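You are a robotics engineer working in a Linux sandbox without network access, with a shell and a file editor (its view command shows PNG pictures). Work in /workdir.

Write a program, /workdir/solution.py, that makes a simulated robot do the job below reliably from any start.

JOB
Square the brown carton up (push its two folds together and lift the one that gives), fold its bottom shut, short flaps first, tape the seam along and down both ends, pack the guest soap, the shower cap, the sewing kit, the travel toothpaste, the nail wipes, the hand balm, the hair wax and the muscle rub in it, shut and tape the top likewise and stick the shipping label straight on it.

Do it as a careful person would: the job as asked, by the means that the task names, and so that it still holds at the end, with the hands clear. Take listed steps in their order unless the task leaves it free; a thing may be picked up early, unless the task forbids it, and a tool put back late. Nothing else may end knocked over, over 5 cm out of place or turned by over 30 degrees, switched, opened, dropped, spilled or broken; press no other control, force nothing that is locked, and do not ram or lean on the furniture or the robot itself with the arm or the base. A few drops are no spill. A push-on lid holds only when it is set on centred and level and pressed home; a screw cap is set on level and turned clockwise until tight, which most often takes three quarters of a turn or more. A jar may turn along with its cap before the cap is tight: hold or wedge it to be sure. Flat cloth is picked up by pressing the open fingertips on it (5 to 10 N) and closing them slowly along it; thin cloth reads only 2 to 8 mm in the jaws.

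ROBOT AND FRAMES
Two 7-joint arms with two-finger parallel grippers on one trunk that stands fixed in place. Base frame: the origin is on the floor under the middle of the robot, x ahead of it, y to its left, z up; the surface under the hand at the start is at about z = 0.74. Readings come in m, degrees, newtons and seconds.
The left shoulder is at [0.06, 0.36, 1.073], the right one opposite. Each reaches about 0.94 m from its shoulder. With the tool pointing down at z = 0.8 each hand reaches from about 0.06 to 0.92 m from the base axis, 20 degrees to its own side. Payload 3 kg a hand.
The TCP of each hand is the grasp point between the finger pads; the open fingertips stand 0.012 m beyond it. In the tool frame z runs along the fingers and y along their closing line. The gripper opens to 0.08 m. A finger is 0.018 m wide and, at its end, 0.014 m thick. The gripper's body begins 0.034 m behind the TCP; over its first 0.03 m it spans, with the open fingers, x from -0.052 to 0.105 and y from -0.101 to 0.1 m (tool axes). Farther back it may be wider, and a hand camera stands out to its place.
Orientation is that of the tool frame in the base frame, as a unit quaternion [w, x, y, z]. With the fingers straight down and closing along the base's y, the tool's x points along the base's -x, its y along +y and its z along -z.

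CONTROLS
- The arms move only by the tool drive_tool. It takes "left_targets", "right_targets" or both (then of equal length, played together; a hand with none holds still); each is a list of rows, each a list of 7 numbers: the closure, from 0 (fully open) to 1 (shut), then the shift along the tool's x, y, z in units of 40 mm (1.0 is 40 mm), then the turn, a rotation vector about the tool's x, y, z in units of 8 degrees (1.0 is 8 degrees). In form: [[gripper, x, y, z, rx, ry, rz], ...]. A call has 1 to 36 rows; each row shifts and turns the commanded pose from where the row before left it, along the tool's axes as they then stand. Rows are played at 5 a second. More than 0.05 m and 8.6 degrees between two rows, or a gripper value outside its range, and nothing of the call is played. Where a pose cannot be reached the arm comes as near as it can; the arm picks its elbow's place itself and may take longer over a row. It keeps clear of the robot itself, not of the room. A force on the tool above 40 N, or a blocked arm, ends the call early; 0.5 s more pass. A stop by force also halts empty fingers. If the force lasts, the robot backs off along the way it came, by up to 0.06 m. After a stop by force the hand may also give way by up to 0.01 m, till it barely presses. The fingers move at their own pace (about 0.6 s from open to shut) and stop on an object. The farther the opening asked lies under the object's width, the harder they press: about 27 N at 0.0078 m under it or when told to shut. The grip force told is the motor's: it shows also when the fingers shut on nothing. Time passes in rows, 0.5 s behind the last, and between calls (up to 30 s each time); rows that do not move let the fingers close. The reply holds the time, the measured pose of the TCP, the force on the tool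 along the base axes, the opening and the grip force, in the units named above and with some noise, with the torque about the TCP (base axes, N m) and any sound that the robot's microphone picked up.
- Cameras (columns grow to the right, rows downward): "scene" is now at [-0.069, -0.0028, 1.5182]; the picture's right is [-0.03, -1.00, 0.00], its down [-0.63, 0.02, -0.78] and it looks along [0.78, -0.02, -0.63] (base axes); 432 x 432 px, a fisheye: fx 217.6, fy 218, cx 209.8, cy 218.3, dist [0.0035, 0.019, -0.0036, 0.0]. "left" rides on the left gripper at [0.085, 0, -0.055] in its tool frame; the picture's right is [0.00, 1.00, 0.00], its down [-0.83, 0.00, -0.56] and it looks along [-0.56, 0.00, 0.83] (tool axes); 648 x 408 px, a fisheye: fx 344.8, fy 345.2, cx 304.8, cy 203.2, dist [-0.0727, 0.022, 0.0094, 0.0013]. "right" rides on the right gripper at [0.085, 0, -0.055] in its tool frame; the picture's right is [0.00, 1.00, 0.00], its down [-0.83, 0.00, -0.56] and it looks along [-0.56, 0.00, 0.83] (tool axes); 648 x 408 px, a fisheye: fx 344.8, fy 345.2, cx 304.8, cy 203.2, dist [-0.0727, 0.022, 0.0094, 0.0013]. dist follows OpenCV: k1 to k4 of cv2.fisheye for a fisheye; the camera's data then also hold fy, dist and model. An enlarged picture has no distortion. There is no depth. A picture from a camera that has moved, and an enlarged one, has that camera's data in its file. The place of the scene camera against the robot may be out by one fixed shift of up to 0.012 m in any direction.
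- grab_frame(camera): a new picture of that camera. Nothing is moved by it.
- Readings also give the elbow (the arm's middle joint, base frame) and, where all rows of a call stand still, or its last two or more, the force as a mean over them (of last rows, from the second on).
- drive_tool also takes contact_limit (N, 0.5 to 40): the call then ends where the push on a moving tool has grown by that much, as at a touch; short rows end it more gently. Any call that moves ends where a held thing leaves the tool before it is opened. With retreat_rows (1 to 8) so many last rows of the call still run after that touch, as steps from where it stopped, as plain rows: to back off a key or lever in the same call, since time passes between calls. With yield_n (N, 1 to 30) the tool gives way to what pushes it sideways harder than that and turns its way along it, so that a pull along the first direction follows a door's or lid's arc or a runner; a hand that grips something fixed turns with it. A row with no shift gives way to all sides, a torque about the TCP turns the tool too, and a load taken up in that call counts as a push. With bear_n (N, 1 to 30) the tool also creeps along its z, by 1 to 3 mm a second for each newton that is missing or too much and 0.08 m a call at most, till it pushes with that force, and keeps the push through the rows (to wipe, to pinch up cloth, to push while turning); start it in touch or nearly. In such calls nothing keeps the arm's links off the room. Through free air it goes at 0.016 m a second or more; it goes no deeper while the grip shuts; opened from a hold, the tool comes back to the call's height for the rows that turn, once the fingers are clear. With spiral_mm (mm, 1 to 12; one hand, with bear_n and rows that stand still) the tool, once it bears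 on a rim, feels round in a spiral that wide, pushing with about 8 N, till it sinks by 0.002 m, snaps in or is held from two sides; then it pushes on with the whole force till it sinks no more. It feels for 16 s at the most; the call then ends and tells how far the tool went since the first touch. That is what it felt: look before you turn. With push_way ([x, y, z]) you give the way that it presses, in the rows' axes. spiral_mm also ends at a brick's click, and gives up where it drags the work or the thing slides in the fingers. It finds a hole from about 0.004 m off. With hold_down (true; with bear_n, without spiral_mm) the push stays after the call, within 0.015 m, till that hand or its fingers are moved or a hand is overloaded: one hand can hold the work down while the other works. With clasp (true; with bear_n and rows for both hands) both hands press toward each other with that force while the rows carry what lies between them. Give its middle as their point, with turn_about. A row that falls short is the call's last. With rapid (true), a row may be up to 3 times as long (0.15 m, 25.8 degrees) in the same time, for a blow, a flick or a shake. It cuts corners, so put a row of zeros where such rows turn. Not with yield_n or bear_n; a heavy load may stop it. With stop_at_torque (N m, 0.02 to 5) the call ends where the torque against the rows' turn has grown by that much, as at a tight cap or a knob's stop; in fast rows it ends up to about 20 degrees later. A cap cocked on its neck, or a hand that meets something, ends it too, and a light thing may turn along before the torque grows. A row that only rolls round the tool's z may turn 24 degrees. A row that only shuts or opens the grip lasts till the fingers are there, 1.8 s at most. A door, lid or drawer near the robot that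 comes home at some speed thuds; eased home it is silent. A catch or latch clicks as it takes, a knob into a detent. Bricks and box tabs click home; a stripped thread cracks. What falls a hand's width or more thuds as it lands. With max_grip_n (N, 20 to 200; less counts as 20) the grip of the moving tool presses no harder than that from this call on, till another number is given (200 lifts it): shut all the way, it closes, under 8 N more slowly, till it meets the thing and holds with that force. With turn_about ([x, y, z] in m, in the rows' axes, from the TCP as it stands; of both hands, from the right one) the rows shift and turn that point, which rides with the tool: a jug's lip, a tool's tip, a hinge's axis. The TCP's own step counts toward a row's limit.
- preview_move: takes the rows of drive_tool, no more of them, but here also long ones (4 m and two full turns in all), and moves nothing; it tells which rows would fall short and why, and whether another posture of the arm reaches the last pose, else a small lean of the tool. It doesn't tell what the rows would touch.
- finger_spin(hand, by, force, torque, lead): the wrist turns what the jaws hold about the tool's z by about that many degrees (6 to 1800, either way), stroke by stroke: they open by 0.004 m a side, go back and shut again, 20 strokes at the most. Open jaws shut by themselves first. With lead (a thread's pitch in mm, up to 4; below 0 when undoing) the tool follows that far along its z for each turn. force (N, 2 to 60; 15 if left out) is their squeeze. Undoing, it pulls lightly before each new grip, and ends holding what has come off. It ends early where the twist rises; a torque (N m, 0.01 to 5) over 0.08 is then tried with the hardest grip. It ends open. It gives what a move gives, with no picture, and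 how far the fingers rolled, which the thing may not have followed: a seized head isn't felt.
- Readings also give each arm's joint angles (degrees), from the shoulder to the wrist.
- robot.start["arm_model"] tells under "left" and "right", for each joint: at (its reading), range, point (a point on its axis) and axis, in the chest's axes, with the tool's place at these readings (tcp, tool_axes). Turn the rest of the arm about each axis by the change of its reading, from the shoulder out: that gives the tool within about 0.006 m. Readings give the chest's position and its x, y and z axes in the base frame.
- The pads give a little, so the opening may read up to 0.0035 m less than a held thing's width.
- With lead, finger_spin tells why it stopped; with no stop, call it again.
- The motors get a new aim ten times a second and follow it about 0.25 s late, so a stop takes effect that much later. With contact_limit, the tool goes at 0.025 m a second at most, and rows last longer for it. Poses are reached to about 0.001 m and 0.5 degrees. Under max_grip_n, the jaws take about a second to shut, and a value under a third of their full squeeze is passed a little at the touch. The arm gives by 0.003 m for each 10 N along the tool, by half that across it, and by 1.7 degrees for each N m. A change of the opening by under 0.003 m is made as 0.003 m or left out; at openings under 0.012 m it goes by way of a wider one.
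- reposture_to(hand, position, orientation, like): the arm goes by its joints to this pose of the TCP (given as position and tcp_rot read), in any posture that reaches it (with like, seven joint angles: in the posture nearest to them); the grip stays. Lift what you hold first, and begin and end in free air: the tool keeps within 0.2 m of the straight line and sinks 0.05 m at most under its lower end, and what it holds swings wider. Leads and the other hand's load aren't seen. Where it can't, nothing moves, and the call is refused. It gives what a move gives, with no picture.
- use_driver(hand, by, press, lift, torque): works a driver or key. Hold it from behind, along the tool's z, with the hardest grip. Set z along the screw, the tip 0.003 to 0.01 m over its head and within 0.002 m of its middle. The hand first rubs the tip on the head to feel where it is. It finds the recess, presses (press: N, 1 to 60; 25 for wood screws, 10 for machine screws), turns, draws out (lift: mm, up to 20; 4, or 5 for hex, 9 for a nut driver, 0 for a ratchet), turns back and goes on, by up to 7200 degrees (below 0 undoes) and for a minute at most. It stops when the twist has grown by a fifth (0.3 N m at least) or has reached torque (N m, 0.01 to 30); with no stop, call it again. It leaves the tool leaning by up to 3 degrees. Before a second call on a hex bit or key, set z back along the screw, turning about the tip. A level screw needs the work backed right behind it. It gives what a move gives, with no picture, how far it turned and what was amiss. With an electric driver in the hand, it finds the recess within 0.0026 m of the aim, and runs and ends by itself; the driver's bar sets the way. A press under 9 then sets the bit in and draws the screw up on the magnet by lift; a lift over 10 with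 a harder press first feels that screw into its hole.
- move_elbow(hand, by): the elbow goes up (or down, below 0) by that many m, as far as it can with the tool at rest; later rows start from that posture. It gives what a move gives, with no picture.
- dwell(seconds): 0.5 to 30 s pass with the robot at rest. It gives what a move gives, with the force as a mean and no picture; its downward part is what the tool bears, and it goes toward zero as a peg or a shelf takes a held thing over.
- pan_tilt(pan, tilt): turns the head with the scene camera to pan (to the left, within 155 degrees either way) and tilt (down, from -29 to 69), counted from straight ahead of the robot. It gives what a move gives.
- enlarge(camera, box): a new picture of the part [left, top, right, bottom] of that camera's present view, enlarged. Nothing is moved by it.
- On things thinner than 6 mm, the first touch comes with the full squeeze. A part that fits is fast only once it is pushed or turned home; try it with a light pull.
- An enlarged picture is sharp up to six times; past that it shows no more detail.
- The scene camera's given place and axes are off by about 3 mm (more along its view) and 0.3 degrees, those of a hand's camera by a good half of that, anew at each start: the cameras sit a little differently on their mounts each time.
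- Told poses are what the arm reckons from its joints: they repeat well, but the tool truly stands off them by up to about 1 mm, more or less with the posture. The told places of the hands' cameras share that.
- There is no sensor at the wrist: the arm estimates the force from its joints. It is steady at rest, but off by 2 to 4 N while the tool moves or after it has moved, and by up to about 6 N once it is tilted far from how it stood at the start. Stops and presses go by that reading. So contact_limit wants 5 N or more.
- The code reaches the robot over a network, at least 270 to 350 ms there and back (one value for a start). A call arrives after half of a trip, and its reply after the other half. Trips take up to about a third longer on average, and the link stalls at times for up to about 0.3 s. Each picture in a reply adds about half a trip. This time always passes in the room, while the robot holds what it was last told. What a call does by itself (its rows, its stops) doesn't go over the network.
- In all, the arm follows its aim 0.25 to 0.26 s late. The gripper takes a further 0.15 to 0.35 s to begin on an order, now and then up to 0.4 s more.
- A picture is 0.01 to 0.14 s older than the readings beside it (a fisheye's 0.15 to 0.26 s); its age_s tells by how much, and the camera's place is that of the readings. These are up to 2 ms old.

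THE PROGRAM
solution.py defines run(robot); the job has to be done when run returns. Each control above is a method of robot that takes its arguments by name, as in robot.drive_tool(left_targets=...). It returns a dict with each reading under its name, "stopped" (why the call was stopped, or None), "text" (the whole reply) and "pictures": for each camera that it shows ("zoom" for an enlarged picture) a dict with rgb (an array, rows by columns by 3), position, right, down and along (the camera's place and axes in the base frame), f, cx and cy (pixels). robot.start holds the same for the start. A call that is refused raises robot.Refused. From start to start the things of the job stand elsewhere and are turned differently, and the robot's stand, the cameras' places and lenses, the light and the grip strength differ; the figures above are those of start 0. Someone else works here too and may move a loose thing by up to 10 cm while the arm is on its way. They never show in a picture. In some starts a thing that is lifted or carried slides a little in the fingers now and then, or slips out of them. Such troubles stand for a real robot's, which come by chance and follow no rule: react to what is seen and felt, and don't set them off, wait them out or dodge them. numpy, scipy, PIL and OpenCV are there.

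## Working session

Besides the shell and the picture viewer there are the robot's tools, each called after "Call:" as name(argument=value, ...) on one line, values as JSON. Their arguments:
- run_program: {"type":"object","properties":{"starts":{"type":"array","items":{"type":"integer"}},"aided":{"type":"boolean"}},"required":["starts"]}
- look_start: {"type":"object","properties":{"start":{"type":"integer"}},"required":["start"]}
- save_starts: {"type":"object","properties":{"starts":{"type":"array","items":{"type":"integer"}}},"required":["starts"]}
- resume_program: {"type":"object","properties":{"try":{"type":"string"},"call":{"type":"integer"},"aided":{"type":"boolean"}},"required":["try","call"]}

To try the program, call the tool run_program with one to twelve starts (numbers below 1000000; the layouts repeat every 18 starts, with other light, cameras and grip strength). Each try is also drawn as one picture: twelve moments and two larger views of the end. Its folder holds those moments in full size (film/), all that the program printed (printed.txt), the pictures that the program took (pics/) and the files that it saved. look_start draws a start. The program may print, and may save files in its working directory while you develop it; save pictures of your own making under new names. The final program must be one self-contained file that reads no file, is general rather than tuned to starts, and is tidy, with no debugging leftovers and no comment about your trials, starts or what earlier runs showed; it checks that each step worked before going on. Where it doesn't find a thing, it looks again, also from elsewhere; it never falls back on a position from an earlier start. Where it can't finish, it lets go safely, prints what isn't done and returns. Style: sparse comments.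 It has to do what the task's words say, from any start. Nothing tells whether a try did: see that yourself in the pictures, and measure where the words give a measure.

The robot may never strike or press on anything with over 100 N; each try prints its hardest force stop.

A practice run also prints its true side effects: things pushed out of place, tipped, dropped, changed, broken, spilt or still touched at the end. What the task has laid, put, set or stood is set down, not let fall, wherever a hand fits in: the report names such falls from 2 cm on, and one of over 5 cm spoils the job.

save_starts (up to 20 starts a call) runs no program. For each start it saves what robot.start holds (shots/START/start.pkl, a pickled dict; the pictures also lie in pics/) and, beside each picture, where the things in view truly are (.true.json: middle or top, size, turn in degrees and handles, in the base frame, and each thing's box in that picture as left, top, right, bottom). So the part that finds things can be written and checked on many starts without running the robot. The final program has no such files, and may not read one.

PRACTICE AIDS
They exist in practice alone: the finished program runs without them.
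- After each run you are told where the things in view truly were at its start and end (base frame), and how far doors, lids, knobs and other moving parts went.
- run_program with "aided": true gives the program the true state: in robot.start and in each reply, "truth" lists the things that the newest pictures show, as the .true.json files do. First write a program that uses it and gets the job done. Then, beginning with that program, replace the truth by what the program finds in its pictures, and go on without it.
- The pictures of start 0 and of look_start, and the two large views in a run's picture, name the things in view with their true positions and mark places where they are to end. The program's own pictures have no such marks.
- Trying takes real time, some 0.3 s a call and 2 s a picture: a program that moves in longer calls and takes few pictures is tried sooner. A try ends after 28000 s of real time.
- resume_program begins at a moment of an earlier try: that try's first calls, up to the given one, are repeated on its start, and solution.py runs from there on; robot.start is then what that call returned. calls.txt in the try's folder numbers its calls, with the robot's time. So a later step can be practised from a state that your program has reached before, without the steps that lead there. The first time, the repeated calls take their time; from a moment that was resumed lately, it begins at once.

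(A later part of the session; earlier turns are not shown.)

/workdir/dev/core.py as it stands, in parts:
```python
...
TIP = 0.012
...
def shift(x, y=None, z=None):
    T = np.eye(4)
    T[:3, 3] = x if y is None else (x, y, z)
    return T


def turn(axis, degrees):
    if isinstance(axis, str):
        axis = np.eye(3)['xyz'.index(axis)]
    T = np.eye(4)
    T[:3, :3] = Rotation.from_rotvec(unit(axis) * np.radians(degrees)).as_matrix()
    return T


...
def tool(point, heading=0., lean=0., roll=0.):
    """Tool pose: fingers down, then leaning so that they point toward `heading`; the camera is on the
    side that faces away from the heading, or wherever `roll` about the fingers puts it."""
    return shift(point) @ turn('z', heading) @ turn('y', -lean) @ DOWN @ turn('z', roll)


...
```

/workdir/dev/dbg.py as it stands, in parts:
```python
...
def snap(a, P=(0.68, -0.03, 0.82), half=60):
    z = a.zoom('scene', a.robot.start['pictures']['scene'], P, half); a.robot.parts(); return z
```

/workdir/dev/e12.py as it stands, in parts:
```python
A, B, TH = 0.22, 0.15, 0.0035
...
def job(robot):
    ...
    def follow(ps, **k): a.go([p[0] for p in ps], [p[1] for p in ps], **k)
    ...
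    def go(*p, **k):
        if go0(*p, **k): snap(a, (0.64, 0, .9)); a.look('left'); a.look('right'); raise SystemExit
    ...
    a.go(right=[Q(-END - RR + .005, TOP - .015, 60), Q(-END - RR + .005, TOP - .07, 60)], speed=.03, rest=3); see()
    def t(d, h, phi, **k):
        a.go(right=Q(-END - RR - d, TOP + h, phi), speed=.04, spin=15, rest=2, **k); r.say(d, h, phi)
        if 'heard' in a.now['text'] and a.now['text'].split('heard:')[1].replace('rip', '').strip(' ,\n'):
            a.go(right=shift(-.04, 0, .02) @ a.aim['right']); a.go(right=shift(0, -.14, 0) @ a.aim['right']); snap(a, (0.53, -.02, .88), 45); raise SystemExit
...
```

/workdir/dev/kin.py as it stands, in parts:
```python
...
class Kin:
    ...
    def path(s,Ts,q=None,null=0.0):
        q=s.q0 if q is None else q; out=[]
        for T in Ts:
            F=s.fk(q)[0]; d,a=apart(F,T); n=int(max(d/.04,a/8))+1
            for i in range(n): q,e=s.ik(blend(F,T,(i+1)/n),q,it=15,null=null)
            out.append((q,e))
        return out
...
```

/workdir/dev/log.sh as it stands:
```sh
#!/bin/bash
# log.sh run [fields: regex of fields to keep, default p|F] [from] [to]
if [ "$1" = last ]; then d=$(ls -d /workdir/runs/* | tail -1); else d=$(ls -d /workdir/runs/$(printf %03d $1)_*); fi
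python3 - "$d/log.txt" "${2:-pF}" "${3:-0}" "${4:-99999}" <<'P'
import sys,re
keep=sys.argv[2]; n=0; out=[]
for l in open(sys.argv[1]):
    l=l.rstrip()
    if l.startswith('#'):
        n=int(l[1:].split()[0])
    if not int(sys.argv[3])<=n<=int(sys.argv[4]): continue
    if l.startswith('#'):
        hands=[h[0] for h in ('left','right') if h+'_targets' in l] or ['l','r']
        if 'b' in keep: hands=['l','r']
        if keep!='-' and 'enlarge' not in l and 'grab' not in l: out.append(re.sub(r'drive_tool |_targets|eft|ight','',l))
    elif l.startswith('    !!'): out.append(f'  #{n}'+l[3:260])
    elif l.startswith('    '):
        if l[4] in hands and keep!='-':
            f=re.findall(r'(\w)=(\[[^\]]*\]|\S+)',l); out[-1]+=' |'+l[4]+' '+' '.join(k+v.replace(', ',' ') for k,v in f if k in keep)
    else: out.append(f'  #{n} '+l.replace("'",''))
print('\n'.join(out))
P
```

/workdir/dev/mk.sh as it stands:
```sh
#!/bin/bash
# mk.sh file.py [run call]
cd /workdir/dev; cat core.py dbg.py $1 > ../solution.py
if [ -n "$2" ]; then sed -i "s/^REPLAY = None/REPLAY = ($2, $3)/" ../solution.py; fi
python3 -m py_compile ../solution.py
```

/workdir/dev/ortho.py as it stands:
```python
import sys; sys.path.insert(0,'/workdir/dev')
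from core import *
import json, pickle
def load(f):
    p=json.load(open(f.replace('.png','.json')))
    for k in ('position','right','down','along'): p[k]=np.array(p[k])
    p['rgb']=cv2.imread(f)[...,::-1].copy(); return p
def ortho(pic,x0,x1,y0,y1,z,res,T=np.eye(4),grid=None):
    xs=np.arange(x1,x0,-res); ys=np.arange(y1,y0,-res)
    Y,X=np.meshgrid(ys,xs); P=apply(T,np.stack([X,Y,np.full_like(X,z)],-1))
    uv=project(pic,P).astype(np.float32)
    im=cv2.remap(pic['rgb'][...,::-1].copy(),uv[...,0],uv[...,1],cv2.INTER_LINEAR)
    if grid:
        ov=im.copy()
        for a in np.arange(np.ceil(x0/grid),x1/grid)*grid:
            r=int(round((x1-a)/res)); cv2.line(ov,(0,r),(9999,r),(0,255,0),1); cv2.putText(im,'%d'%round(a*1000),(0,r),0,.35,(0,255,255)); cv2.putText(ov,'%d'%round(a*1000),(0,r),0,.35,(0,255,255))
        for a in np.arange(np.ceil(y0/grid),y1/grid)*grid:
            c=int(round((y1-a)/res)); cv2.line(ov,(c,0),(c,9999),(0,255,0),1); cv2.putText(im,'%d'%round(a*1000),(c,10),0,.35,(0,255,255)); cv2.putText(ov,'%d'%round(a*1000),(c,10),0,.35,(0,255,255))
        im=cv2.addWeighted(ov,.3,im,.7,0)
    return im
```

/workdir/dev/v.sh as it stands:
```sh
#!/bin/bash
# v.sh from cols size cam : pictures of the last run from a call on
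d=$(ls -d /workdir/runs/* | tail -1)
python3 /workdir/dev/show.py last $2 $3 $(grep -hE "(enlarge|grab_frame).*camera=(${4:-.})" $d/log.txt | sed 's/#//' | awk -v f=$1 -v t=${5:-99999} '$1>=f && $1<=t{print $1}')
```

```bash
cd /workdir/dev; python3 - <<'E'
s=open('e12.py').read()
s=s[:s.index("    def t(d, h, phi")]
s+='''    for d, h, phi in ((.005, -.07, 60), (.005, -.04, 55), (0, -.04, 45), (-.002, -.04, 40)):
        a.go(right=Q(-END - RR - d, TOP + h, phi), speed=.04, spin=15, rest=2)
    a.go(right=shift(-.04, 0, .02) @ a.aim['right'])
    a.go(right=[shift(0, -.14, .05) @ a.aim['right'], shift(-.03, 0, .2) @ H, shift(0, 0, .03) @ H], left=side(.04))
    a.go(right=shift(0, 0, .001) @ H, speed=.03, rest=2); a.go(open_right=.06, rest=2); a.go(right=shift(0, 0, .15) @ H); snap(a, (0.64, 0, .85))
    def centre():
        c = r.truth['brown carton']['centre']; return np.array([c[0], c[1] - .0768, c[2]])
    def clasp2(G, gap, lean=80):
        return [G @ tool([0, s * (B / 2 + TH + gap), 0], 90 * s, -lean) @ shift(-0.009, 0, -TIP) for s in (1, -1)]
    def quarter(C, grip, end):
        a.go(*clasp2(shift(0, 0, .05) @ C @ grip, .05), open_left=.04, open_right=.04)
        a.go(*clasp2(C @ grip, .012), speed=.1)
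        a.go(*clasp2(C @ grip, -.007), speed=.03, rest=2); snap(a, (0.64, 0, .85))
        at = lambda t, z: shift(C[0, 3], C[1, 3], z) @ turn('y', t) @ grip
        follow([clasp2(at(t, z), -.007) for t, z in ((0, C[2, 3] + .02), (15, .92), (45, .925), (75, .92), (90, end + .015))], speed=.08, spin=25, rest=1); snap(a, (0.64, 0, .85))
        a.go(*clasp2(at(90, end), -.007), speed=.02, rest=2)
        a.go(*clasp2(at(90, end), .03), speed=.08); snap(a, (0.64, 0, .85))
    c = centre()
    quarter(shift(c), shift(0, 0, .015) @ turn('y', -55), .74 + END + .0005)
    quarter(shift(c[0], c[1], .74 + END), shift(-.04, 0, 0) @ turn('y', -90), .74 + TOP + .001)
    a.go(tool([.55, .3, 1.05]), tool([.55, -.3, 1.05])); snap(a, (0.64, 0, .85))
'''
open('e13.py','w').write(s)
E
./mk.sh e13.py 30 115
```

```text
(no output)
```

Call:
resume_program(try="030_start35", call=115, aided=true)

```text
start 35: the program ran to its end; ended at 271 s after 25 calls; force stops 0; side effects: none; picture: runs/031_start35/film.png
truly, at the start (base frame, m): brown carton middle [0.705, 0.035, 0.742], turned -90.0 degrees; guest soap middle [0.786, 0.293, 0.753], turned 46.0 degrees; brown carton inside top [0.66, 0.035, 0.818], turned -90.0 degrees; shower cap middle [0.806, 0.185, 0.752], turned -95.0 degrees; sewing kit middle [0.642, 0.292, 0.751], turned -176.0 degrees; travel toothpaste middle [0.894, 0.299, 0.753], turned -99.0 degrees; nail wipes middle [0.886, 0.202, 0.755], turned 52.0 degrees; hand balm middle [0.763, 0.405, 0.758], turned -5.0 degrees; hair wax middle [0.552, 0.387, 0.758], turned 160.0 degrees; muscle rub middle [0.693, 0.42, 0.758], turned 9.0 degrees; shipping label middle [0.795, -0.455, 0.815], turned -90.0 degrees; brown carton back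 wall middle [0.705, -0.115, 0.751], turned to 178.0 degrees (shut 90.0, open 0.0); brown carton back bottom flap middle [0.616, -0.115, 0.751], turned to 0.0 degrees (shut 90.0, open 0.0); brown carton back top flap middle [0.794, -0.115, 0.751], turned to 0.0 degrees (shut 90.0, open 0.0); red tape gun middle [0.719, -0.321, 0.769], turned 2.0 degrees; brown carton front bottom flap middle [0.616, 0.035, 0.742], turned to 0.0 degrees (shut 90.0, open 0.0)
truly, at the end (base frame, m): brown carton middle [0.648, 0.083, 0.792], turned -1.0 degrees; guest soap middle [0.786, 0.293, 0.753], turned 46.0 degrees; shower cap middle [0.806, 0.185, 0.752], turned -95.0 degrees; sewing kit middle [0.642, 0.292, 0.751], turned -176.0 degrees; travel toothpaste middle [0.894, 0.299, 0.753], turned -99.0 degrees; nail wipes middle [0.886, 0.202, 0.755], turned 52.0 degrees; hand balm middle [0.763, 0.405, 0.758], turned -5.0 degrees; hair wax middle [0.552, 0.387, 0.758], turned 160.0 degrees; muscle rub middle [0.693, 0.42, 0.758], turned 9.0 degrees; shipping label middle [0.795, -0.455, 0.815], turned -90.0 degrees; brown carton front top flap middle [0.648, 0.083, 0.881], turned to 0.7 degrees (shut 90.0, open 0.0); brown carton back top flap middle [0.652, -0.07, 0.881], turned to 0.8 degrees (shut 90.0, open 0.0); brown carton left top flap middle [0.538, 0.008, 0.877], turned to 0.4 degrees (shut 90.0, open 0.0); red tape gun middle [0.722, -0.337, 0.769], turned 3.0 degrees; brown carton back wall middle [0.652, -0.07, 0.792], turned to 92.5 degrees (shut 90.0, open 0.0); brown carton left wall middle [0.538, 0.008, 0.792], turned to 87.5 degrees (shut 90.0, open 0.0)
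truly, parts that move: brown carton back wall turns from 90 (shut) to 0 (open) degrees: 178 at the start, 92.5 to 178 on the way, 92.5 at the end; brown carton back bottom flap turns from 90 (shut) to 0 (open) degrees: 0 at the start, 0 to 90.3 on the way, 90 at the end; brown carton back top flap turns from 90 (shut) to 0 (open) degrees: 0 at the start, 0 to 0.9 on the way, 0.8 at the end; brown carton front bottom flap turns from 90 (shut) to 0 (open) degrees: 0 at the start, 0 to 90.3 on the way, 90.2 at the end; brown carton right wall turns from 90 (shut) to 0 (open) degrees: 87.4 at the start, 87.4 to 87.4 on the way, 87.4 at the end; brown carton front top flap turns from 90 (shut) to 0 (open) degrees: 0.4 at the start, 0.4 to 0.8 on the way, 0.7 at the end; brown carton right top flap turns from 90 (shut) to 0 (open) degrees: 0 at the start, 0 to 0 on the way, 0 at the end; brown carton right bottom flap turns from 90 (shut) to 0 (open) degrees: 90 at the start, 89.9 to 90 on the way, 89.9 at the end
```

```bash
cd /workdir; dev/log.sh last pF 116; dev/v.sh 116 4 380
```

```text
#116 t=220.9 l=22 r=22 |l p[0.641 0.0716 0.961] F[-0.5 1.6 -1.1] |r p[0.6792 -0.3572 0.8] F[1.0 -0.8 -4.4]
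#117 t=223.1 r=7 |r p[0.6796 -0.3573 0.7716] F[-0.4 0.4 -1.7]
#118 t=225.0 r=3 |r p[0.6796 -0.3574 0.7708] F[-0.8 0.5 1.0]
#119 t=226.7 r=4 |r p[0.6794 -0.3577 0.9202] F[-0.2 -0.3 -2.2]
  #120 >> {front B: 90.3, right B: 90.0, back B: 90.2, right wall: 87.4, left wall: 87.4} {carton: ([0.645, 0.084, 0.866], 180.0, 90)}
#121 t=231.7 l=17 r=17 |l p[0.6514 0.1479 0.9258] F[1.3 -1.0 -3.8] |r p[0.6514 -0.1332 0.9261] F[0.1 -0.9 0.4]
#122 t=233.5 l=4 r=4 |l p[0.6512 0.1093 0.8757] F[1.6 1.2 -5.5] |r p[0.6518 -0.0954 0.8752] F[-1.3 -0.2 2.1]
#123 t=235.6 l=6 r=6 |l p[0.6534 0.0993 0.8756] F[2.4 17.5 -2.2] |r p[0.6539 -0.0848 0.8755] F[-1.0 -15.8 2.6]
  #124 >> {back wall: 92.6, front B: 90.3, back B: 90.2, front T: 0.7, back T: 0.9, right B: 90.0} {carton: ([0.647, 0.084, 0.866], -180.0, 90)}
#125 t=242.1 l=25 r=25 |l p[0.659 0.0992 0.8614] F[3.3 14.8 -3.7] |r p[0.6597 -0.0851 0.861] F[-1.1 -15.0 0.3]
  #126 >> {back wall: 92.6, front B: 90.3, back B: 90.1, front T: 0.7, back T: 0.9, left B: 90.0} {carton: ([0.65, 0.084, 0.868], 161.0, 90)}
#127 t=244.7 l=6 r=6 |l p[0.6598 0.0993 0.8471] F[0.9 15.5 -4.1] |r p[0.6594 -0.085 0.8463] F[0.9 -14.6 1.4]
#128 t=246.2 l=3 r=3 |l p[0.6573 0.1273 0.8479] F[2.7 -0.9 -4.5] |r p[0.6573 -0.1128 0.8472] F[-1.0 1.6 1.4]
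  #129 >> {back wall: 92.6, back B: 90.1, front B: 90.3, back T: 0.9, front T: 0.7, left B: 90.0} {carton: ([0.65, 0.084, 0.854], -90.0, 93)}
#130 t=251.0 l=16 r=16 |l p[0.6135 0.1472 0.9028] F[2.2 0.7 -5.5] |r p[0.6135 -0.133 0.9024] F[0.9 1.4 -1.9]
#131 t=252.8 l=4 r=4 |l p[0.6136 0.1091 0.8522] F[1.7 1.7 -2.8] |r p[0.6136 -0.0946 0.8524] F[0.2 -0.4 1.2]
#132 t=254.9 l=6 r=6 |l p[0.6152 0.0999 0.8518] F[-0.1 20.3 -1.7] |r p[0.616 -0.0852 0.8529] F[-0.4 -19.3 6.7]
  #133 >> {back wall: 92.6, back T: 0.9, front T: 0.7, front B: 90.3, back B: 90.1, left B: 90.0} {carton: ([0.652, 0.085, 0.854], -90.0, 92)}
#134 t=262.0 l=28 r=28 |l p[0.6475 0.0985 0.8397] F[-0.7 15.6 -4.1] |r p[0.6512 -0.0862 0.8395] F[2.9 -16.7 1.4]
  #135 >> {back wall: 92.5, front T: 0.7, back T: 0.9, back B: 90.0, front B: 90.3, right B: 89.9} {carton: ([0.648, 0.083, 0.803], -1.0, 90)}
#136 t=264.7 l=6 r=6 |l p[0.6477 0.0982 0.8287] F[-2.3 17.9 7.5] |r p[0.6511 -0.0861 0.8282] F[1.9 -17.5 9.4]
#137 t=266.2 l=3 r=3 |l p[0.6469 0.1272 0.8256] F[1.4 1.3 -3.7] |r p[0.647 -0.1125 0.8252] F[0.3 -0.4 0.9]
  #138 >> {back wall: 92.5, back T: 0.8, front T: 0.7, back B: 90.0, front B: 90.2, right B: 89.9} {carton: ([0.648, 0.083, 0.792], -1.0, 90)}
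#139 t=270.6 l=15 r=15 |l p[0.5514 0.2983 1.0479] F[-0.2 1.9 0.2] |r p[0.5515 -0.2989 1.0473] F[-0.7 -0.6 -0.3]
  #140 >> {front T: 0.7, back T: 0.8, left T: 0.4, back wall: 92.5, left wall: 87.5} {carton: ([0.648, 0.083, 0.792], -1.0, 90)}
8
```

View /tmp/a.png

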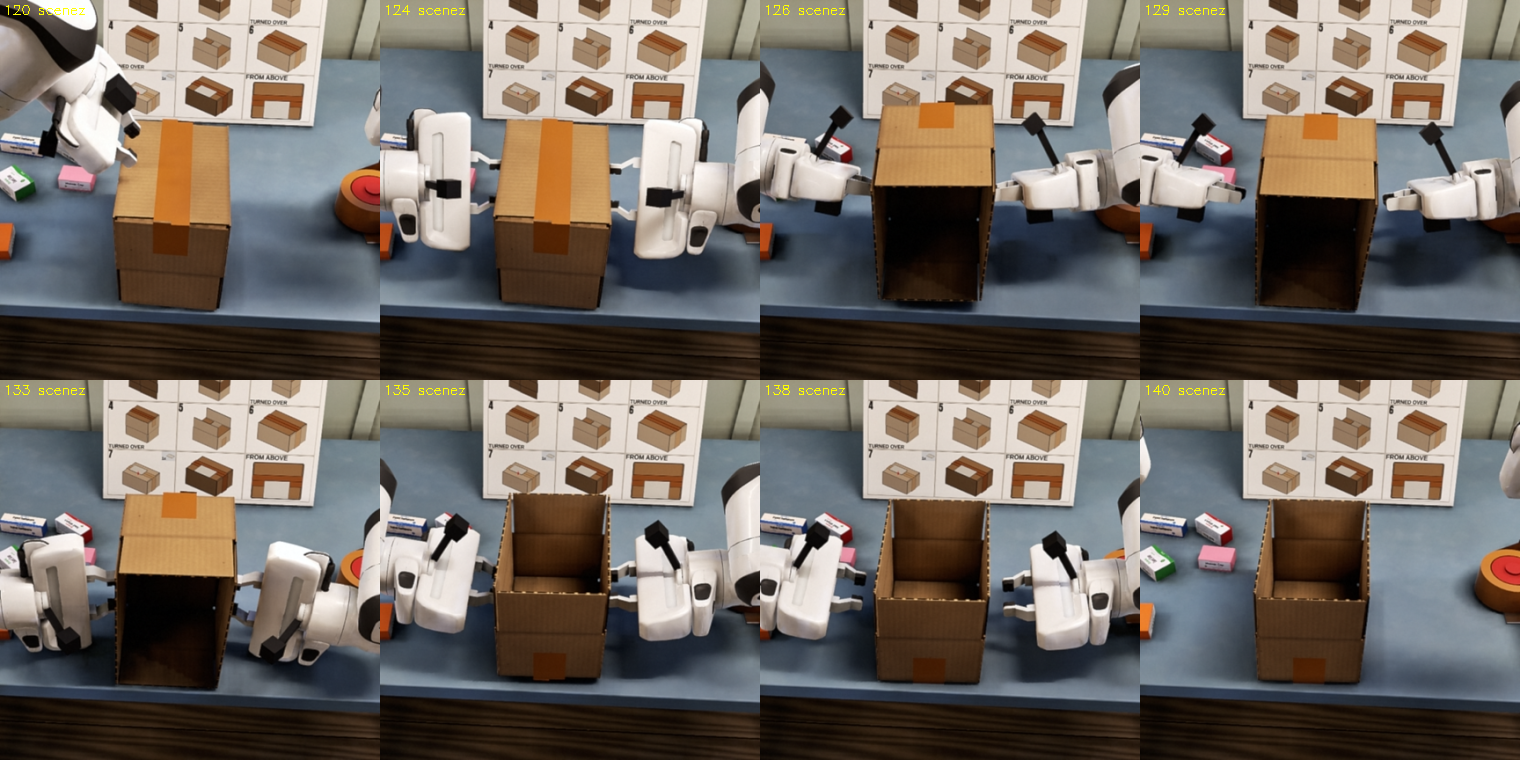

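```bash
cd /workdir/dev
python3 - <<'E'
s=open('e13.py').read()
s+='''    U = shift(.65, .0065, .7928) @ turn('z', -1)
    def ends(t, side, gap=0., rr=.035):
        u = np.radians(t); o = side * (TH / 2 + gap)
        x = A / 2 + TH / 2 - rr * np.sin(u) + o * np.cos(u) + (.053 if side > 0 else np.interp(t, (-110, -80), (.040, .040)))
        return [U @ tool([s * x, 0, .047 + rr * np.cos(u) + o * np.sin(u) + TIP], -90 * s) for s in (1, -1)]
    def sides(t, side, gap=0., rr=.045, lean=0):
        u = np.radians(t); o = side * (TH / 2 + gap + .009 * abs(np.cos(u + np.radians(lean))))
        y = B / 2 + TH / 2 - rr * np.sin(u) + o * np.cos(u); z = .051 + rr * np.cos(u) + o * np.sin(u)
        return [U @ tool([0, s * y, z], -90 * s, lean) @ shift(0, 0, -TIP) for s in (1, -1)]
    up = lambda ps, h: [shift(0, 0, h) @ p for p in ps]
    sn = lambda: snap(a, (0.64, 0, .85))
'''
open('e14base.py','w').write(s)
s1=s+'''    a.go(*up(sides(0, -1, .008), .06), open_left=.06, open_right=.06); a.go(*sides(0, -1, .008), speed=.1); sn()
    for top in (-60, -90, -125):
        follow([sides(t, -1) for t in np.linspace(0 if top == -60 else -45, top, 7)], speed=.06, rest=2); sn()
        follow([sides(t, -1) for t in np.linspace(top, -10, 7)], speed=.1); sn()
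    a.go(*up(sides(0, -1, .008), .1))
    a.go(*[shift(0, s * .1, .1) @ p for s, p in zip((1, -1), ends(0, -1, .008))], open_left=.08, open_right=.08)
    a.go(*up(ends(0, -1, .008), .07)); a.go(*ends(0, -1, .008), speed=.1); sn()
    for top in (-90, -125):
        follow([ends(t, -1) for t in np.linspace(0, top, 9)], speed=.06, rest=2); sn()
        follow([ends(t, -1) for t in np.linspace(top, -10, 7)], speed=.1); sn()
    a.go(*up(ends(0, -1, .008), .07)); a.go(tool([.55, .3, 1.05]), tool([.55, -.3, 1.05])); sn()
'''
open('e14.py','w').write(s1)
s2=s+'''    a.go(*[shift(0, s * .1, .1) @ p for s, p in zip((1, -1), ends(0, 1, .015))], open_left=.08, open_right=.08)
    a.go(*up(ends(0, 1, .015), .07)); a.go(*ends(0, 1, .015), speed=.1); sn()
    follow([ends(t, 1) for t in np.linspace(0, 120, 9)], speed=.06, rest=2); sn()
    follow([ends(t, 1) for t in np.linspace(120, 40, 7)], speed=.1); a.go(*up(ends(40, 1), .1)); sn()
    a.go(*up(sides(0, 1, .04, .05, 45), .08), open_left=.06, open_right=.06); a.go(*sides(0, 1, .012, .05, 45))
    for t in (8, 16, 24, 35, 50, 70, 90):
        a.go(*sides(t, 1, 0, .05, np.interp(t, (0, 90), (45, 30))), speed=.03, rest=2); sn()
'''
open('e15.py','w').write(s2)
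E
./mk.sh e15.py 31 140
```

```text
(no output)
```

Call:
resume_program(try="031_start35", call=140, aided=true)

```text
start 35: the program ran to its end; ended at 277 s after 4 calls; force stops 0; side effects: none; picture: runs/032_start35/film.png
truly, at the start (base frame, m): brown carton middle [0.705, 0.035, 0.742], turned -90.0 degrees; guest soap middle [0.786, 0.293, 0.753], turned 46.0 degrees; brown carton inside top [0.66, 0.035, 0.818], turned -90.0 degrees; shower cap middle [0.806, 0.185, 0.752], turned -95.0 degrees; sewing kit middle [0.642, 0.292, 0.751], turned -176.0 degrees; travel toothpaste middle [0.894, 0.299, 0.753], turned -99.0 degrees; nail wipes middle [0.886, 0.202, 0.755], turned 52.0 degrees; hand balm middle [0.763, 0.405, 0.758], turned -5.0 degrees; hair wax middle [0.552, 0.387, 0.758], turned 160.0 degrees; muscle rub middle [0.693, 0.42, 0.758], turned 9.0 degrees; shipping label middle [0.795, -0.455, 0.815], turned -90.0 degrees; brown carton back wall middle [0.705, -0.115, 0.751], turned to 178.0 degrees (shut 90.0, open 0.0); brown carton back bottom flap middle [0.616, -0.115, 0.751], turned to 0.0 degrees (shut 90.0, open 0.0); brown carton back top flap middle [0.794, -0.115, 0.751], turned to 0.0 degrees (shut 90.0, open 0.0); red tape gun middle [0.719, -0.321, 0.769], turned 2.0 degrees; brown carton front bottom flap middle [0.616, 0.035, 0.742], turned to 0.0 degrees (shut 90.0, open 0.0)
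truly, at the end (base frame, m): brown carton middle [0.648, 0.083, 0.792], turned -1.0 degrees; guest soap middle [0.786, 0.293, 0.753], turned 46.0 degrees; shower cap middle [0.806, 0.185, 0.752], turned -95.0 degrees; sewing kit middle [0.642, 0.292, 0.751], turned -176.0 degrees; travel toothpaste middle [0.894, 0.299, 0.753], turned -99.0 degrees; nail wipes middle [0.886, 0.202, 0.755], turned 52.0 degrees; hand balm middle [0.763, 0.405, 0.758], turned -5.0 degrees; hair wax middle [0.552, 0.387, 0.758], turned 160.0 degrees; muscle rub middle [0.693, 0.42, 0.758], turned 9.0 degrees; shipping label middle [0.795, -0.455, 0.815], turned -90.0 degrees; brown carton left top flap middle [0.538, 0.008, 0.877], turned to 0.4 degrees (shut 90.0, open 0.0); brown carton right top flap middle [0.762, 0.005, 0.877], turned to 0.0 degrees (shut 90.0, open 0.0); brown carton front top flap middle [0.648, 0.083, 0.881], turned to 0.7 degrees (shut 90.0, open 0.0); brown carton back top flap middle [0.652, -0.07, 0.881], turned to 0.8 degrees (shut 90.0, open 0.0); brown carton left wall middle [0.538, 0.008, 0.792], turned to 87.5 degrees (shut 90.0, open 0.0); brown carton right wall middle [0.762, 0.005, 0.792], turned to 87.5 degrees (shut 90.0, open 0.0)
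truly, parts that move: brown carton back wall turns from 90 (shut) to 0 (open) degrees: 178 at the start, 92.5 to 178 on the way, 92.5 at the end; brown carton back bottom flap turns from 90 (shut) to 0 (open) degrees: 0 at the start, 0 to 90.2 on the way, 90 at the end; brown carton back top flap turns from 90 (shut) to 0 (open) degrees: 0 at the start, 0 to 0.8 on the way, 0.8 at the end; brown carton front bottom flap turns from 90 (shut) to 0 (open) degrees: 0 at the start, 0 to 90.3 on the way, 90.2 at the end; brown carton right wall turns from 90 (shut) to 0 (open) degrees: 87.4 at the start, 87.4 to 87.5 on the way, 87.5 at the end; brown carton front top flap turns from 90 (shut) to 0 (open) degrees: 0.6 at the start, 0.6 to 0.8 on the way, 0.7 at the end; brown carton right top flap turns from 90 (shut) to 0 (open) degrees: 0 at the start, 0 to 0 on the way, 0 at the end; brown carton left top flap turns from 90 (shut) to 0 (open) degrees: 0.4 at the start, 0.4 to 0.4 on the way, 0.4 at the end
```

```bash
cd /workdir; dev/log.sh last pF 141; dev/v.sh 141 5 300
```

```text
#141 t=275.2 l=12 r=12 |l p[0.8172 0.1137 0.9884] F[-0.1 2.7 0.6] |r p[0.4709 -0.0881 0.9855] F[-1.8 -0.8 -0.7]
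  #141 !! left hand out of reach, approached as far as the arm can: row 12 (row 12: the arm is stretched; short by 0.02 m and 5.0 degrees)
  #142 >> {left T: 0.4, right T: 0.0, front T: 0.7, back T: 0.8, left wall: 87.5, right wall: 87.5} {carton: ([0.648, 0.083, 0.792], -1.0, 90)}
3
```

View /tmp/a.png

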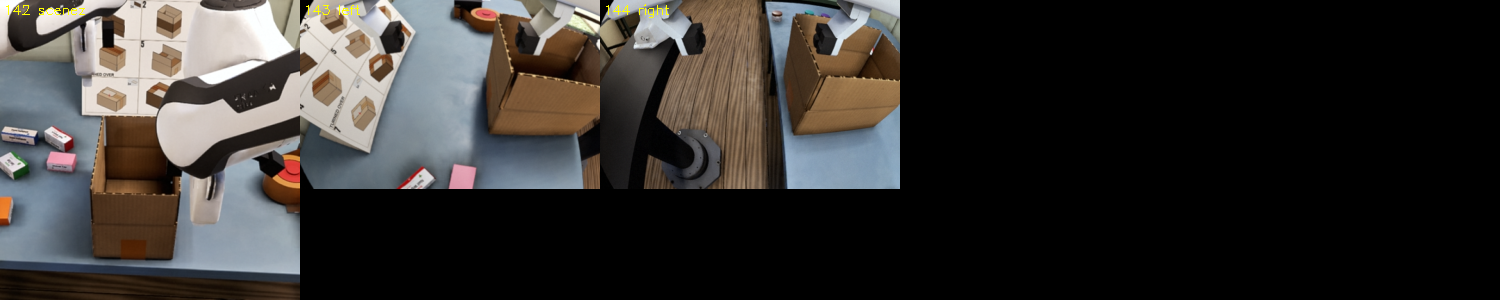

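```bash
cd /workdir/dev; python3 - <<'E'
s=open('e14base.py').read()
s=s.replace("U @ tool([s * x, 0, .047 + rr * np.cos(u) + o * np.sin(u) + TIP], -90 * s)","U @ turn('z', -90) @ tool([0, s * x, .047 + rr * np.cos(u) + o * np.sin(u) + TIP], 0)")
s+='''    def yaw(U, hand, s, by, h0):
        P = lambda t, up: U @ turn('z', t) @ tool([0, s * (B / 2 + TH / 2), .111 + up], h0)
        k = lambda p, **o: a.go(**{hand: p}, **o); w = 'open_' + hand
        k(P(0, .05), **{w: .04}); k(P(0, 0), speed=.08); a.go(**{w: 0}, rest=3)
        k([P(t, .001) for t in np.linspace(0, by, 7)], spin=30); k(P(by, 0), speed=.02); a.go(**{w: .04}, rest=2); k(P(by, .06))
        return U @ turn('z', by)
'''
open('e14base.py','w').write(s)
s2=s+'''    U = yaw(U, 'left', 1, 90, 0); sn()
    K = tool([.642, .292, .757], 4)
    a.go([tool([.6, .29, .98]), shift(0, 0, .06) @ K], open_left=.07); a.go(K, speed=.08); a.go(open_left=0, rest=3)
    a.go([shift(0, 0, .22) @ K, tool([.65, .0065, .98])]); a.go(tool([.65, .0065, .885]), speed=.08); a.go(open_left=.07, rest=3); a.go(tool([.65, .0065, .98]))
    a.go(*up(ends(0, 1, .015), .07), open_left=.08, open_right=.08); a.go(*ends(0, 1, .015), speed=.1); sn()
    follow([ends(t, 1) for t in np.linspace(0, 120, 9)], speed=.06, rest=2); sn()
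    follow([ends(t, 1) for t in np.linspace(120, 40, 7)], speed=.1); a.go(*up(ends(40, 1), .1)); sn()
    a.go(right=tool([.55, -.3, 1.05]))
    U = yaw(U, 'left', 1, -90, 0); sn()
    a.go(*up(sides(0, 1, .04, .05, 45), .08), open_left=.06, open_right=.06); a.go(*sides(0, 1, .012, .05, 45))
    for t in (8, 16, 24, 35, 50, 70, 90):
        a.go(*sides(t, 1, 0, .05, np.interp(t, (0, 90), (45, 30))), speed=.03, rest=2); sn()
'''
open('e15.py','w').write(s2)
E
./mk.sh e15.py 31 140
```

```text
(no output)
```

Call:
resume_program(try="031_start35", call=140, aided=true)

```text
start 35: the program ran to its end; ended at 354 s after 44 calls; force stops 1, the hardest at 44 N; side effects: parcel back top is still touched; parcel front top is still touched; picture: runs/033_start35/film.png
truly, at the start (base frame, m): brown carton middle [0.705, 0.035, 0.742], turned -90.0 degrees; guest soap middle [0.786, 0.293, 0.753], turned 46.0 degrees; brown carton inside top [0.66, 0.035, 0.818], turned -90.0 degrees; shower cap middle [0.806, 0.185, 0.752], turned -95.0 degrees; sewing kit middle [0.642, 0.292, 0.751], turned -176.0 degrees; travel toothpaste middle [0.894, 0.299, 0.753], turned -99.0 degrees; nail wipes middle [0.886, 0.202, 0.755], turned 52.0 degrees; hand balm middle [0.763, 0.405, 0.758], turned -5.0 degrees; hair wax middle [0.552, 0.387, 0.758], turned 160.0 degrees; muscle rub middle [0.693, 0.42, 0.758], turned 9.0 degrees; shipping label middle [0.795, -0.455, 0.815], turned -90.0 degrees; brown carton back wall middle [0.705, -0.115, 0.751], turned to 178.0 degrees (shut 90.0, open 0.0); brown carton back bottom flap middle [0.616, -0.115, 0.751], turned to 0.0 degrees (shut 90.0, open 0.0); brown carton back top flap middle [0.794, -0.115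, 0.751], turned to 0.0 degrees (shut 90.0, open 0.0); red tape gun middle [0.719, -0.321, 0.769], turned 2.0 degrees; brown carton front bottom flap middle [0.616, 0.035, 0.742], turned to 0.0 degrees (shut 90.0, open 0.0)
truly, at the end (base frame, m): brown carton middle [0.658, 0.084, 0.792], turned -1.0 degrees; guest soap middle [0.786, 0.293, 0.753], turned 46.0 degrees; shower cap middle [0.806, 0.185, 0.752], turned -95.0 degrees; travel toothpaste middle [0.894, 0.299, 0.753], turned -99.0 degrees; hand balm middle [0.763, 0.405, 0.758], turned -5.0 degrees; hair wax middle [0.552, 0.387, 0.758], turned 160.0 degrees; muscle rub middle [0.693, 0.42, 0.758], turned 9.0 degrees; shipping label middle [0.795, -0.455, 0.815], turned -90.0 degrees; brown carton back top flap middle [0.655, -0.067, 0.881], turned to 5.4 degrees (shut 90.0, open 0.0); brown carton front top flap middle [0.657, 0.08, 0.881], turned to 5.8 degrees (shut 90.0, open 0.0); brown carton back wall middle [0.655, -0.07, 0.792], turned to 90.2 degrees (shut 90.0, open 0.0); brown carton right top flap middle [0.734, 0.005, 0.857], turned to 62.2 degrees (shut 90.0, open 0.0); brown carton left top flap middle [0.579, 0.008, 0.855], turned to 64.8 degrees (shut 90.0, open 0.0); brown carton back bottom flap middle [0.656, -0.032, 0.742], turned to 90.0 degrees (shut 90.0, open 0.0); brown carton front bottom flap middle [0.657, 0.045, 0.742], turned to 90.1 degrees (shut 90.0, open 0.0); brown carton right wall middle [0.768, 0.005, 0.792], turned to 89.8 degrees (shut 90.0, open 0.0)
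truly, parts that move: brown carton back wall turns from 90 (shut) to 0 (open) degrees: 178 at the start, 90.2 to 178 on the way, 90.2 at the end; brown carton back bottom flap turns from 90 (shut) to 0 (open) degrees: 0 at the start, 0 to 90 on the way, 90 at the end; brown carton back top flap turns from 90 (shut) to 0 (open) degrees: 0 at the start, 0 to 5.8 on the way, 5.4 at the end; brown carton front bottom flap turns from 90 (shut) to 0 (open) degrees: 0 at the start, 0 to 90.2 on the way, 90.1 at the end; brown carton front top flap turns from 90 (shut) to 0 (open) degrees: 0.7 at the start, -0.2 to 6.2 on the way, 5.8 at the end; brown carton left top flap turns from 90 (shut) to 0 (open) degrees: 0.4 at the start, 0.4 to 120.7 on the way, 64.8 at the end; brown carton left wall turns from 90 (shut) to 0 (open) degrees: 87.5 at the start, 87.5 to 89.8 on the way, 89.8 at the end; brown carton right top flap turns from 90 (shut) to 0 (open) degrees: 0 at the start, 0 to 115.5 on the way, 62.2 at the end
```

```bash
cd /workdir; dev/log.sh last F 141 | grep -E '>>|!!|l=.*r=|l=1?[0-9] .*F\[[^]]*[0-9][0-9]\.'; dev/v.sh 141 6 250
```

```text
  #148 >> {front T: 0.0, right T: 0.0, left T: 0.4, back T: 0.8, right wall: 87.5, left wall: 87.5} {carton: ([0.576, 0.0, 0.792], 90.0, 90)}
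#156 t=307.9 l=5 r=5 |l F[-1.4 3.1 0.3] |r F[0.8 0.0 0.0]
#157 t=310.4 l=4 r=4 |l F[-1.7 2.5 1.0] |r F[1.7 -0.4 0.2]
  #158 >> {left T: 1.7, right T: 0.0, left wall: 87.5, right wall: 87.5, left B: 89.9, right B: 89.9} {carton: ([0.576, 0.003, 0.792], 89.0, 90)}
#159 t=313.9 l=10 r=10 |l F[0.6 3.6 8.9] |r F[1.7 -0.8 9.3]
  #160 >> {left wall: 87.5, right wall: 87.5, left T: 120.7, right T: 115.5, left B: 89.9, right B: 89.9} {carton: ([0.577, 0.004, 0.792], 90.0, 90)}
#161 t=316.1 l=3 r=3 |l F[-0.3 1.9 1.0] |r F[-0.6 1.2 -0.6]
#162 t=317.6 l=3 r=3 |l F[0.5 3.2 -0.8] |r F[1.4 1.2 -1.5]
  #163 >> {right T: 62.1, left T: 64.8, front T: 0.0, back T: 0.5, left wall: 87.5, right wall: 87.5} {carton: ([0.576, 0.003, 0.792], 90.0, 90)}
  #172 >> {front T: -0.2, left T: 64.7, right T: 61.9, back T: 0.5, left wall: 87.5, right wall: 87.5} {carton: ([0.651, 0.081, 0.792], -1.0, 90)}
#173 t=342.0 l=13 r=13 |l F[-1.7 -0.1 -1.3] |r F[-0.3 -0.2 0.9]
#174 t=343.4 l=3 r=3 |l F[0.0 1.6 -1.7] |r F[-0.6 -0.3 1.0]
#175 t=345.5 l=6 r=6 |l F[1.1 13.0 -0.1] |r F[-0.5 -13.3 0.8]
  #176 >> {back T: 3.6, front T: 4.0, back wall: 91.2, left T: 64.8, right T: 62.0, left wall: 88.8} {carton: ([0.655, 0.084, 0.792], -1.0, 90)}
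#177 t=347.7 l=4 r=4 |l F[-0.1 24.7 1.0] |r F[-1.5 -23.5 2.2]
  #178 >> {back T: 5.6, front T: 6.1, back wall: 90.2, left T: 65.0, right T: 62.2, left wall: 89.8} {carton: ([0.657, 0.084, 0.792], -1.0, 90)}
#179 t=350.0 l=4 r=4 |l F[0.1 36.5 3.1] |r F[-2.1 -36.2 3.4]
  #180 >> {back T: 5.8, front T: 6.2, back wall: 90.2, right T: 62.5, left T: 65.1, right wall: 89.8} {carton: ([0.657, 0.084, 0.792], -1.0, 90)}
#181 t=351.8 l=4 r=4 |l F[0.0 4.4 -1.3] |r F[-1.6 -3.7 0.5]
  #181 !! stopped in row 2 (right hand): the force on the tool passed its limit at 44 N (the readings are from after the stop); the commanded pose is now the measured one
  #182 >> {back T: 5.4, front T: 5.8, back wall: 90.2, right T: 62.2, left T: 64.8, right wall: 89.8} {carton: ([0.658, 0.084, 0.792], -1.0, 90)}
11
```

View /tmp/a.png

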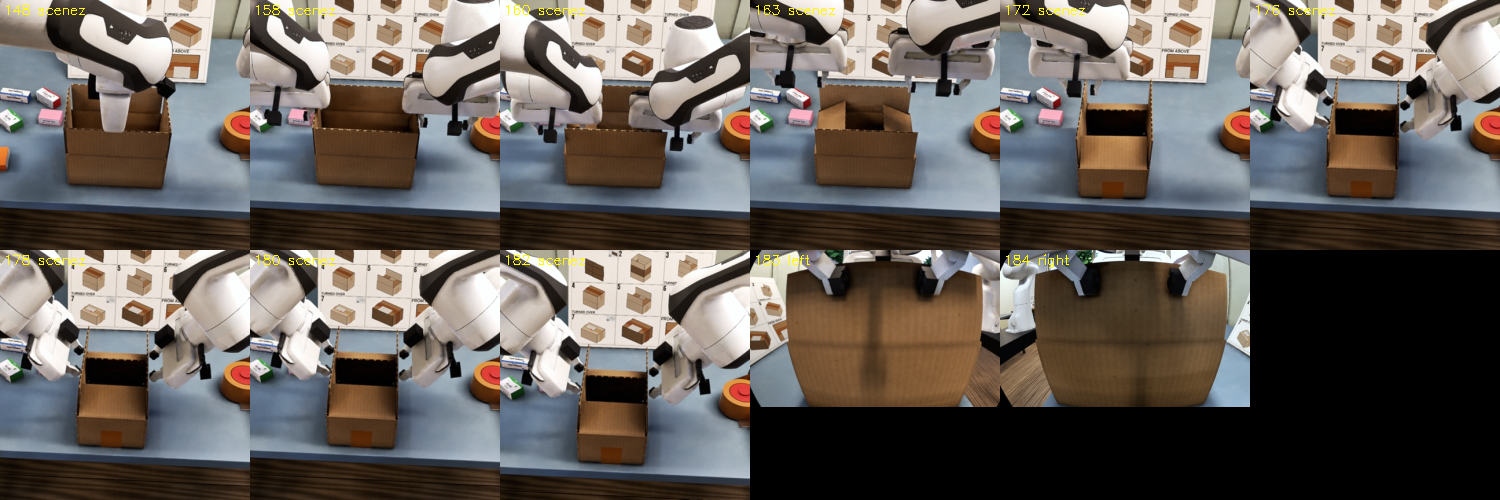

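```bash
cd /workdir
python3 - <<'E'
import json,numpy as np
for s in range(18):
    d=json.load(open(f'shots/{s}/pics/000_scene.true.json')); d=d['things'] if isinstance(d,dict) else d
    T={t['name']:t for t in d}
    for cam in ('left','right'):
        e=json.load(open(f'shots/{s}/pics/000_{cam}.true.json')); e=e['things'] if isinstance(e,dict) else e
        for t in e: T.setdefault(t['name'],t)
    f=lambda n:'%d,%d,%d'%(T[n]['centre'][0]*1000,T[n]['centre'][1]*1000,T[n].get('yaw',0)) if n in T else '-'
    g=[n for n in ('guest soap','shower cap','sewing kit','travel toothpaste','nail wipes','hand balm','hair wax','muscle rub')]
    print(s,'C',f('brown carton'),'G',f('red tape gun'),'L',f('shipping label'),'|',' '.join(f(n) if i<5 else f(n).rsplit(',',1)[0] for i,n in enumerate(g)), [n for n in T if n not in g and 'carton' not in n and n not in('red tape gun','shipping label')])
E
python3 - <<'E'
import sys; sys.path.insert(0,'/workdir/dev')
from ortho import *
ims=[]
for s in range(18):
    p=load(f'/workdir/shots/{s}/pics/000_scene.png'); im=ortho(p,.45,1.1,-.72,.58,.75,.0026); cv2.putText(im,str(s),(4,16),0,.6,(0,255,255),2); ims.append(im)
cv2.imwrite('/tmp/a.png',np.vstack([np.hstack(ims[i:i+3]) for i in range(0,18,3)]))
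E
```

```text
0 C 705,-65,-90 G - L 795,-555,-90 | 743,89,-78 892,56,-82 665,206,-174 646,279,-151 892,207,-92 542,240 739,333 878,-27 []
1 C 693,-145,-102 G - L 772,-654,-67 | 783,245,73 918,187,21 901,-77,90 854,38,-40 757,91,106 657,270 552,36 639,138 []
2 C 685,-14,-102 G - L 769,-518,-89 | 647,246,-34 902,102,-12 846,-164,-95 589,381,-54 843,240,135 568,293 806,320 780,158 []
3 C 677,0,-95 G - L 795,-505,-90 | 606,204,-115 878,73,58 884,-41,152 682,380,39 826,204,12 681,159 571,343 697,240 []
4 C 678,-5,-96 G - L 903,-519,-80 | 598,349,179 771,268,121 685,265,-14 907,254,-163 796,408,-31 681,367 638,168 581,252 []
5 C 666,-25,-94 G - L 795,-505,-90 | 620,146,-153 879,28,168 717,188,98 721,119,-10 570,363,115 898,290 753,379 835,356 []
6 C 705,-15,-90 G - L 795,-505,-90 | 579,194,109 849,311,38 658,178,-14 903,216,-35 610,378,-102 677,325 812,131 905,102 []
7 C 705,-15,-90 G - L 795,-505,-90 | 620,294,109 891,89,-66 884,362,147 689,187,-134 874,-19,129 778,280 750,361 652,387 []
8 C 705,35,-90 G 719,-321,2 L 795,-455,-90 | 718,224,69 894,110,107 876,272,-83 878,-61,-78 809,408,-143 583,211 700,392 767,293 []
9 C 662,-97,-88 G - L 900,-568,-89 | 664,181,67 902,108,-117 803,184,103 900,-106,-114 911,290,-86 700,359 818,363 821,74 []
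10 C 705,-115,-90 G - L 795,-605,-90 | 772,288,7 892,75,-93 586,92,-154 907,-103,-160 870,250,73 779,82 657,240 705,156 []
11 C - G - L 840,-482,-96 | 709,207,-132 838,376,165 912,141,93 835,264,-81 720,310,109 700,397 705,469 912,379 []
12 C 640,-73,-94 G - L 904,-571,-95 | 648,216,-2 897,128,154 893,-97,88 648,115,86 753,323,68 582,327 722,121 577,146 []
13 C 672,-16,-73 G 709,-359,3 L 835,-527,-102 | 849,225,156 693,198,118 907,-118,103 842,75,1 945,362,-87 609,327 786,331 589,177 []
14 C 662,-34,-84 G - L 677,-530,-75 | 663,153,-131 609,262,168 708,286,-170 856,126,-102 943,252,122 762,188 854,35 829,349 []
15 C 705,-65,-90 G - L 795,-555,-90 | 602,321,15 634,139,-28 875,23,-6 794,102,138 844,279,-67 752,306 703,209 685,286 []
16 C - G 709,-387,1 L 698,-535,-98 | 645,223,150 775,304,-80 918,145,151 931,242,-27 762,397,-150 746,201 557,266 641,392 []
17 C 705,35,-90 G - L 795,-455,-90 | 786,293,46 806,185,-95 642,292,-176 894,299,-99 886,202,52 763,405 552,387 693,420 []
```

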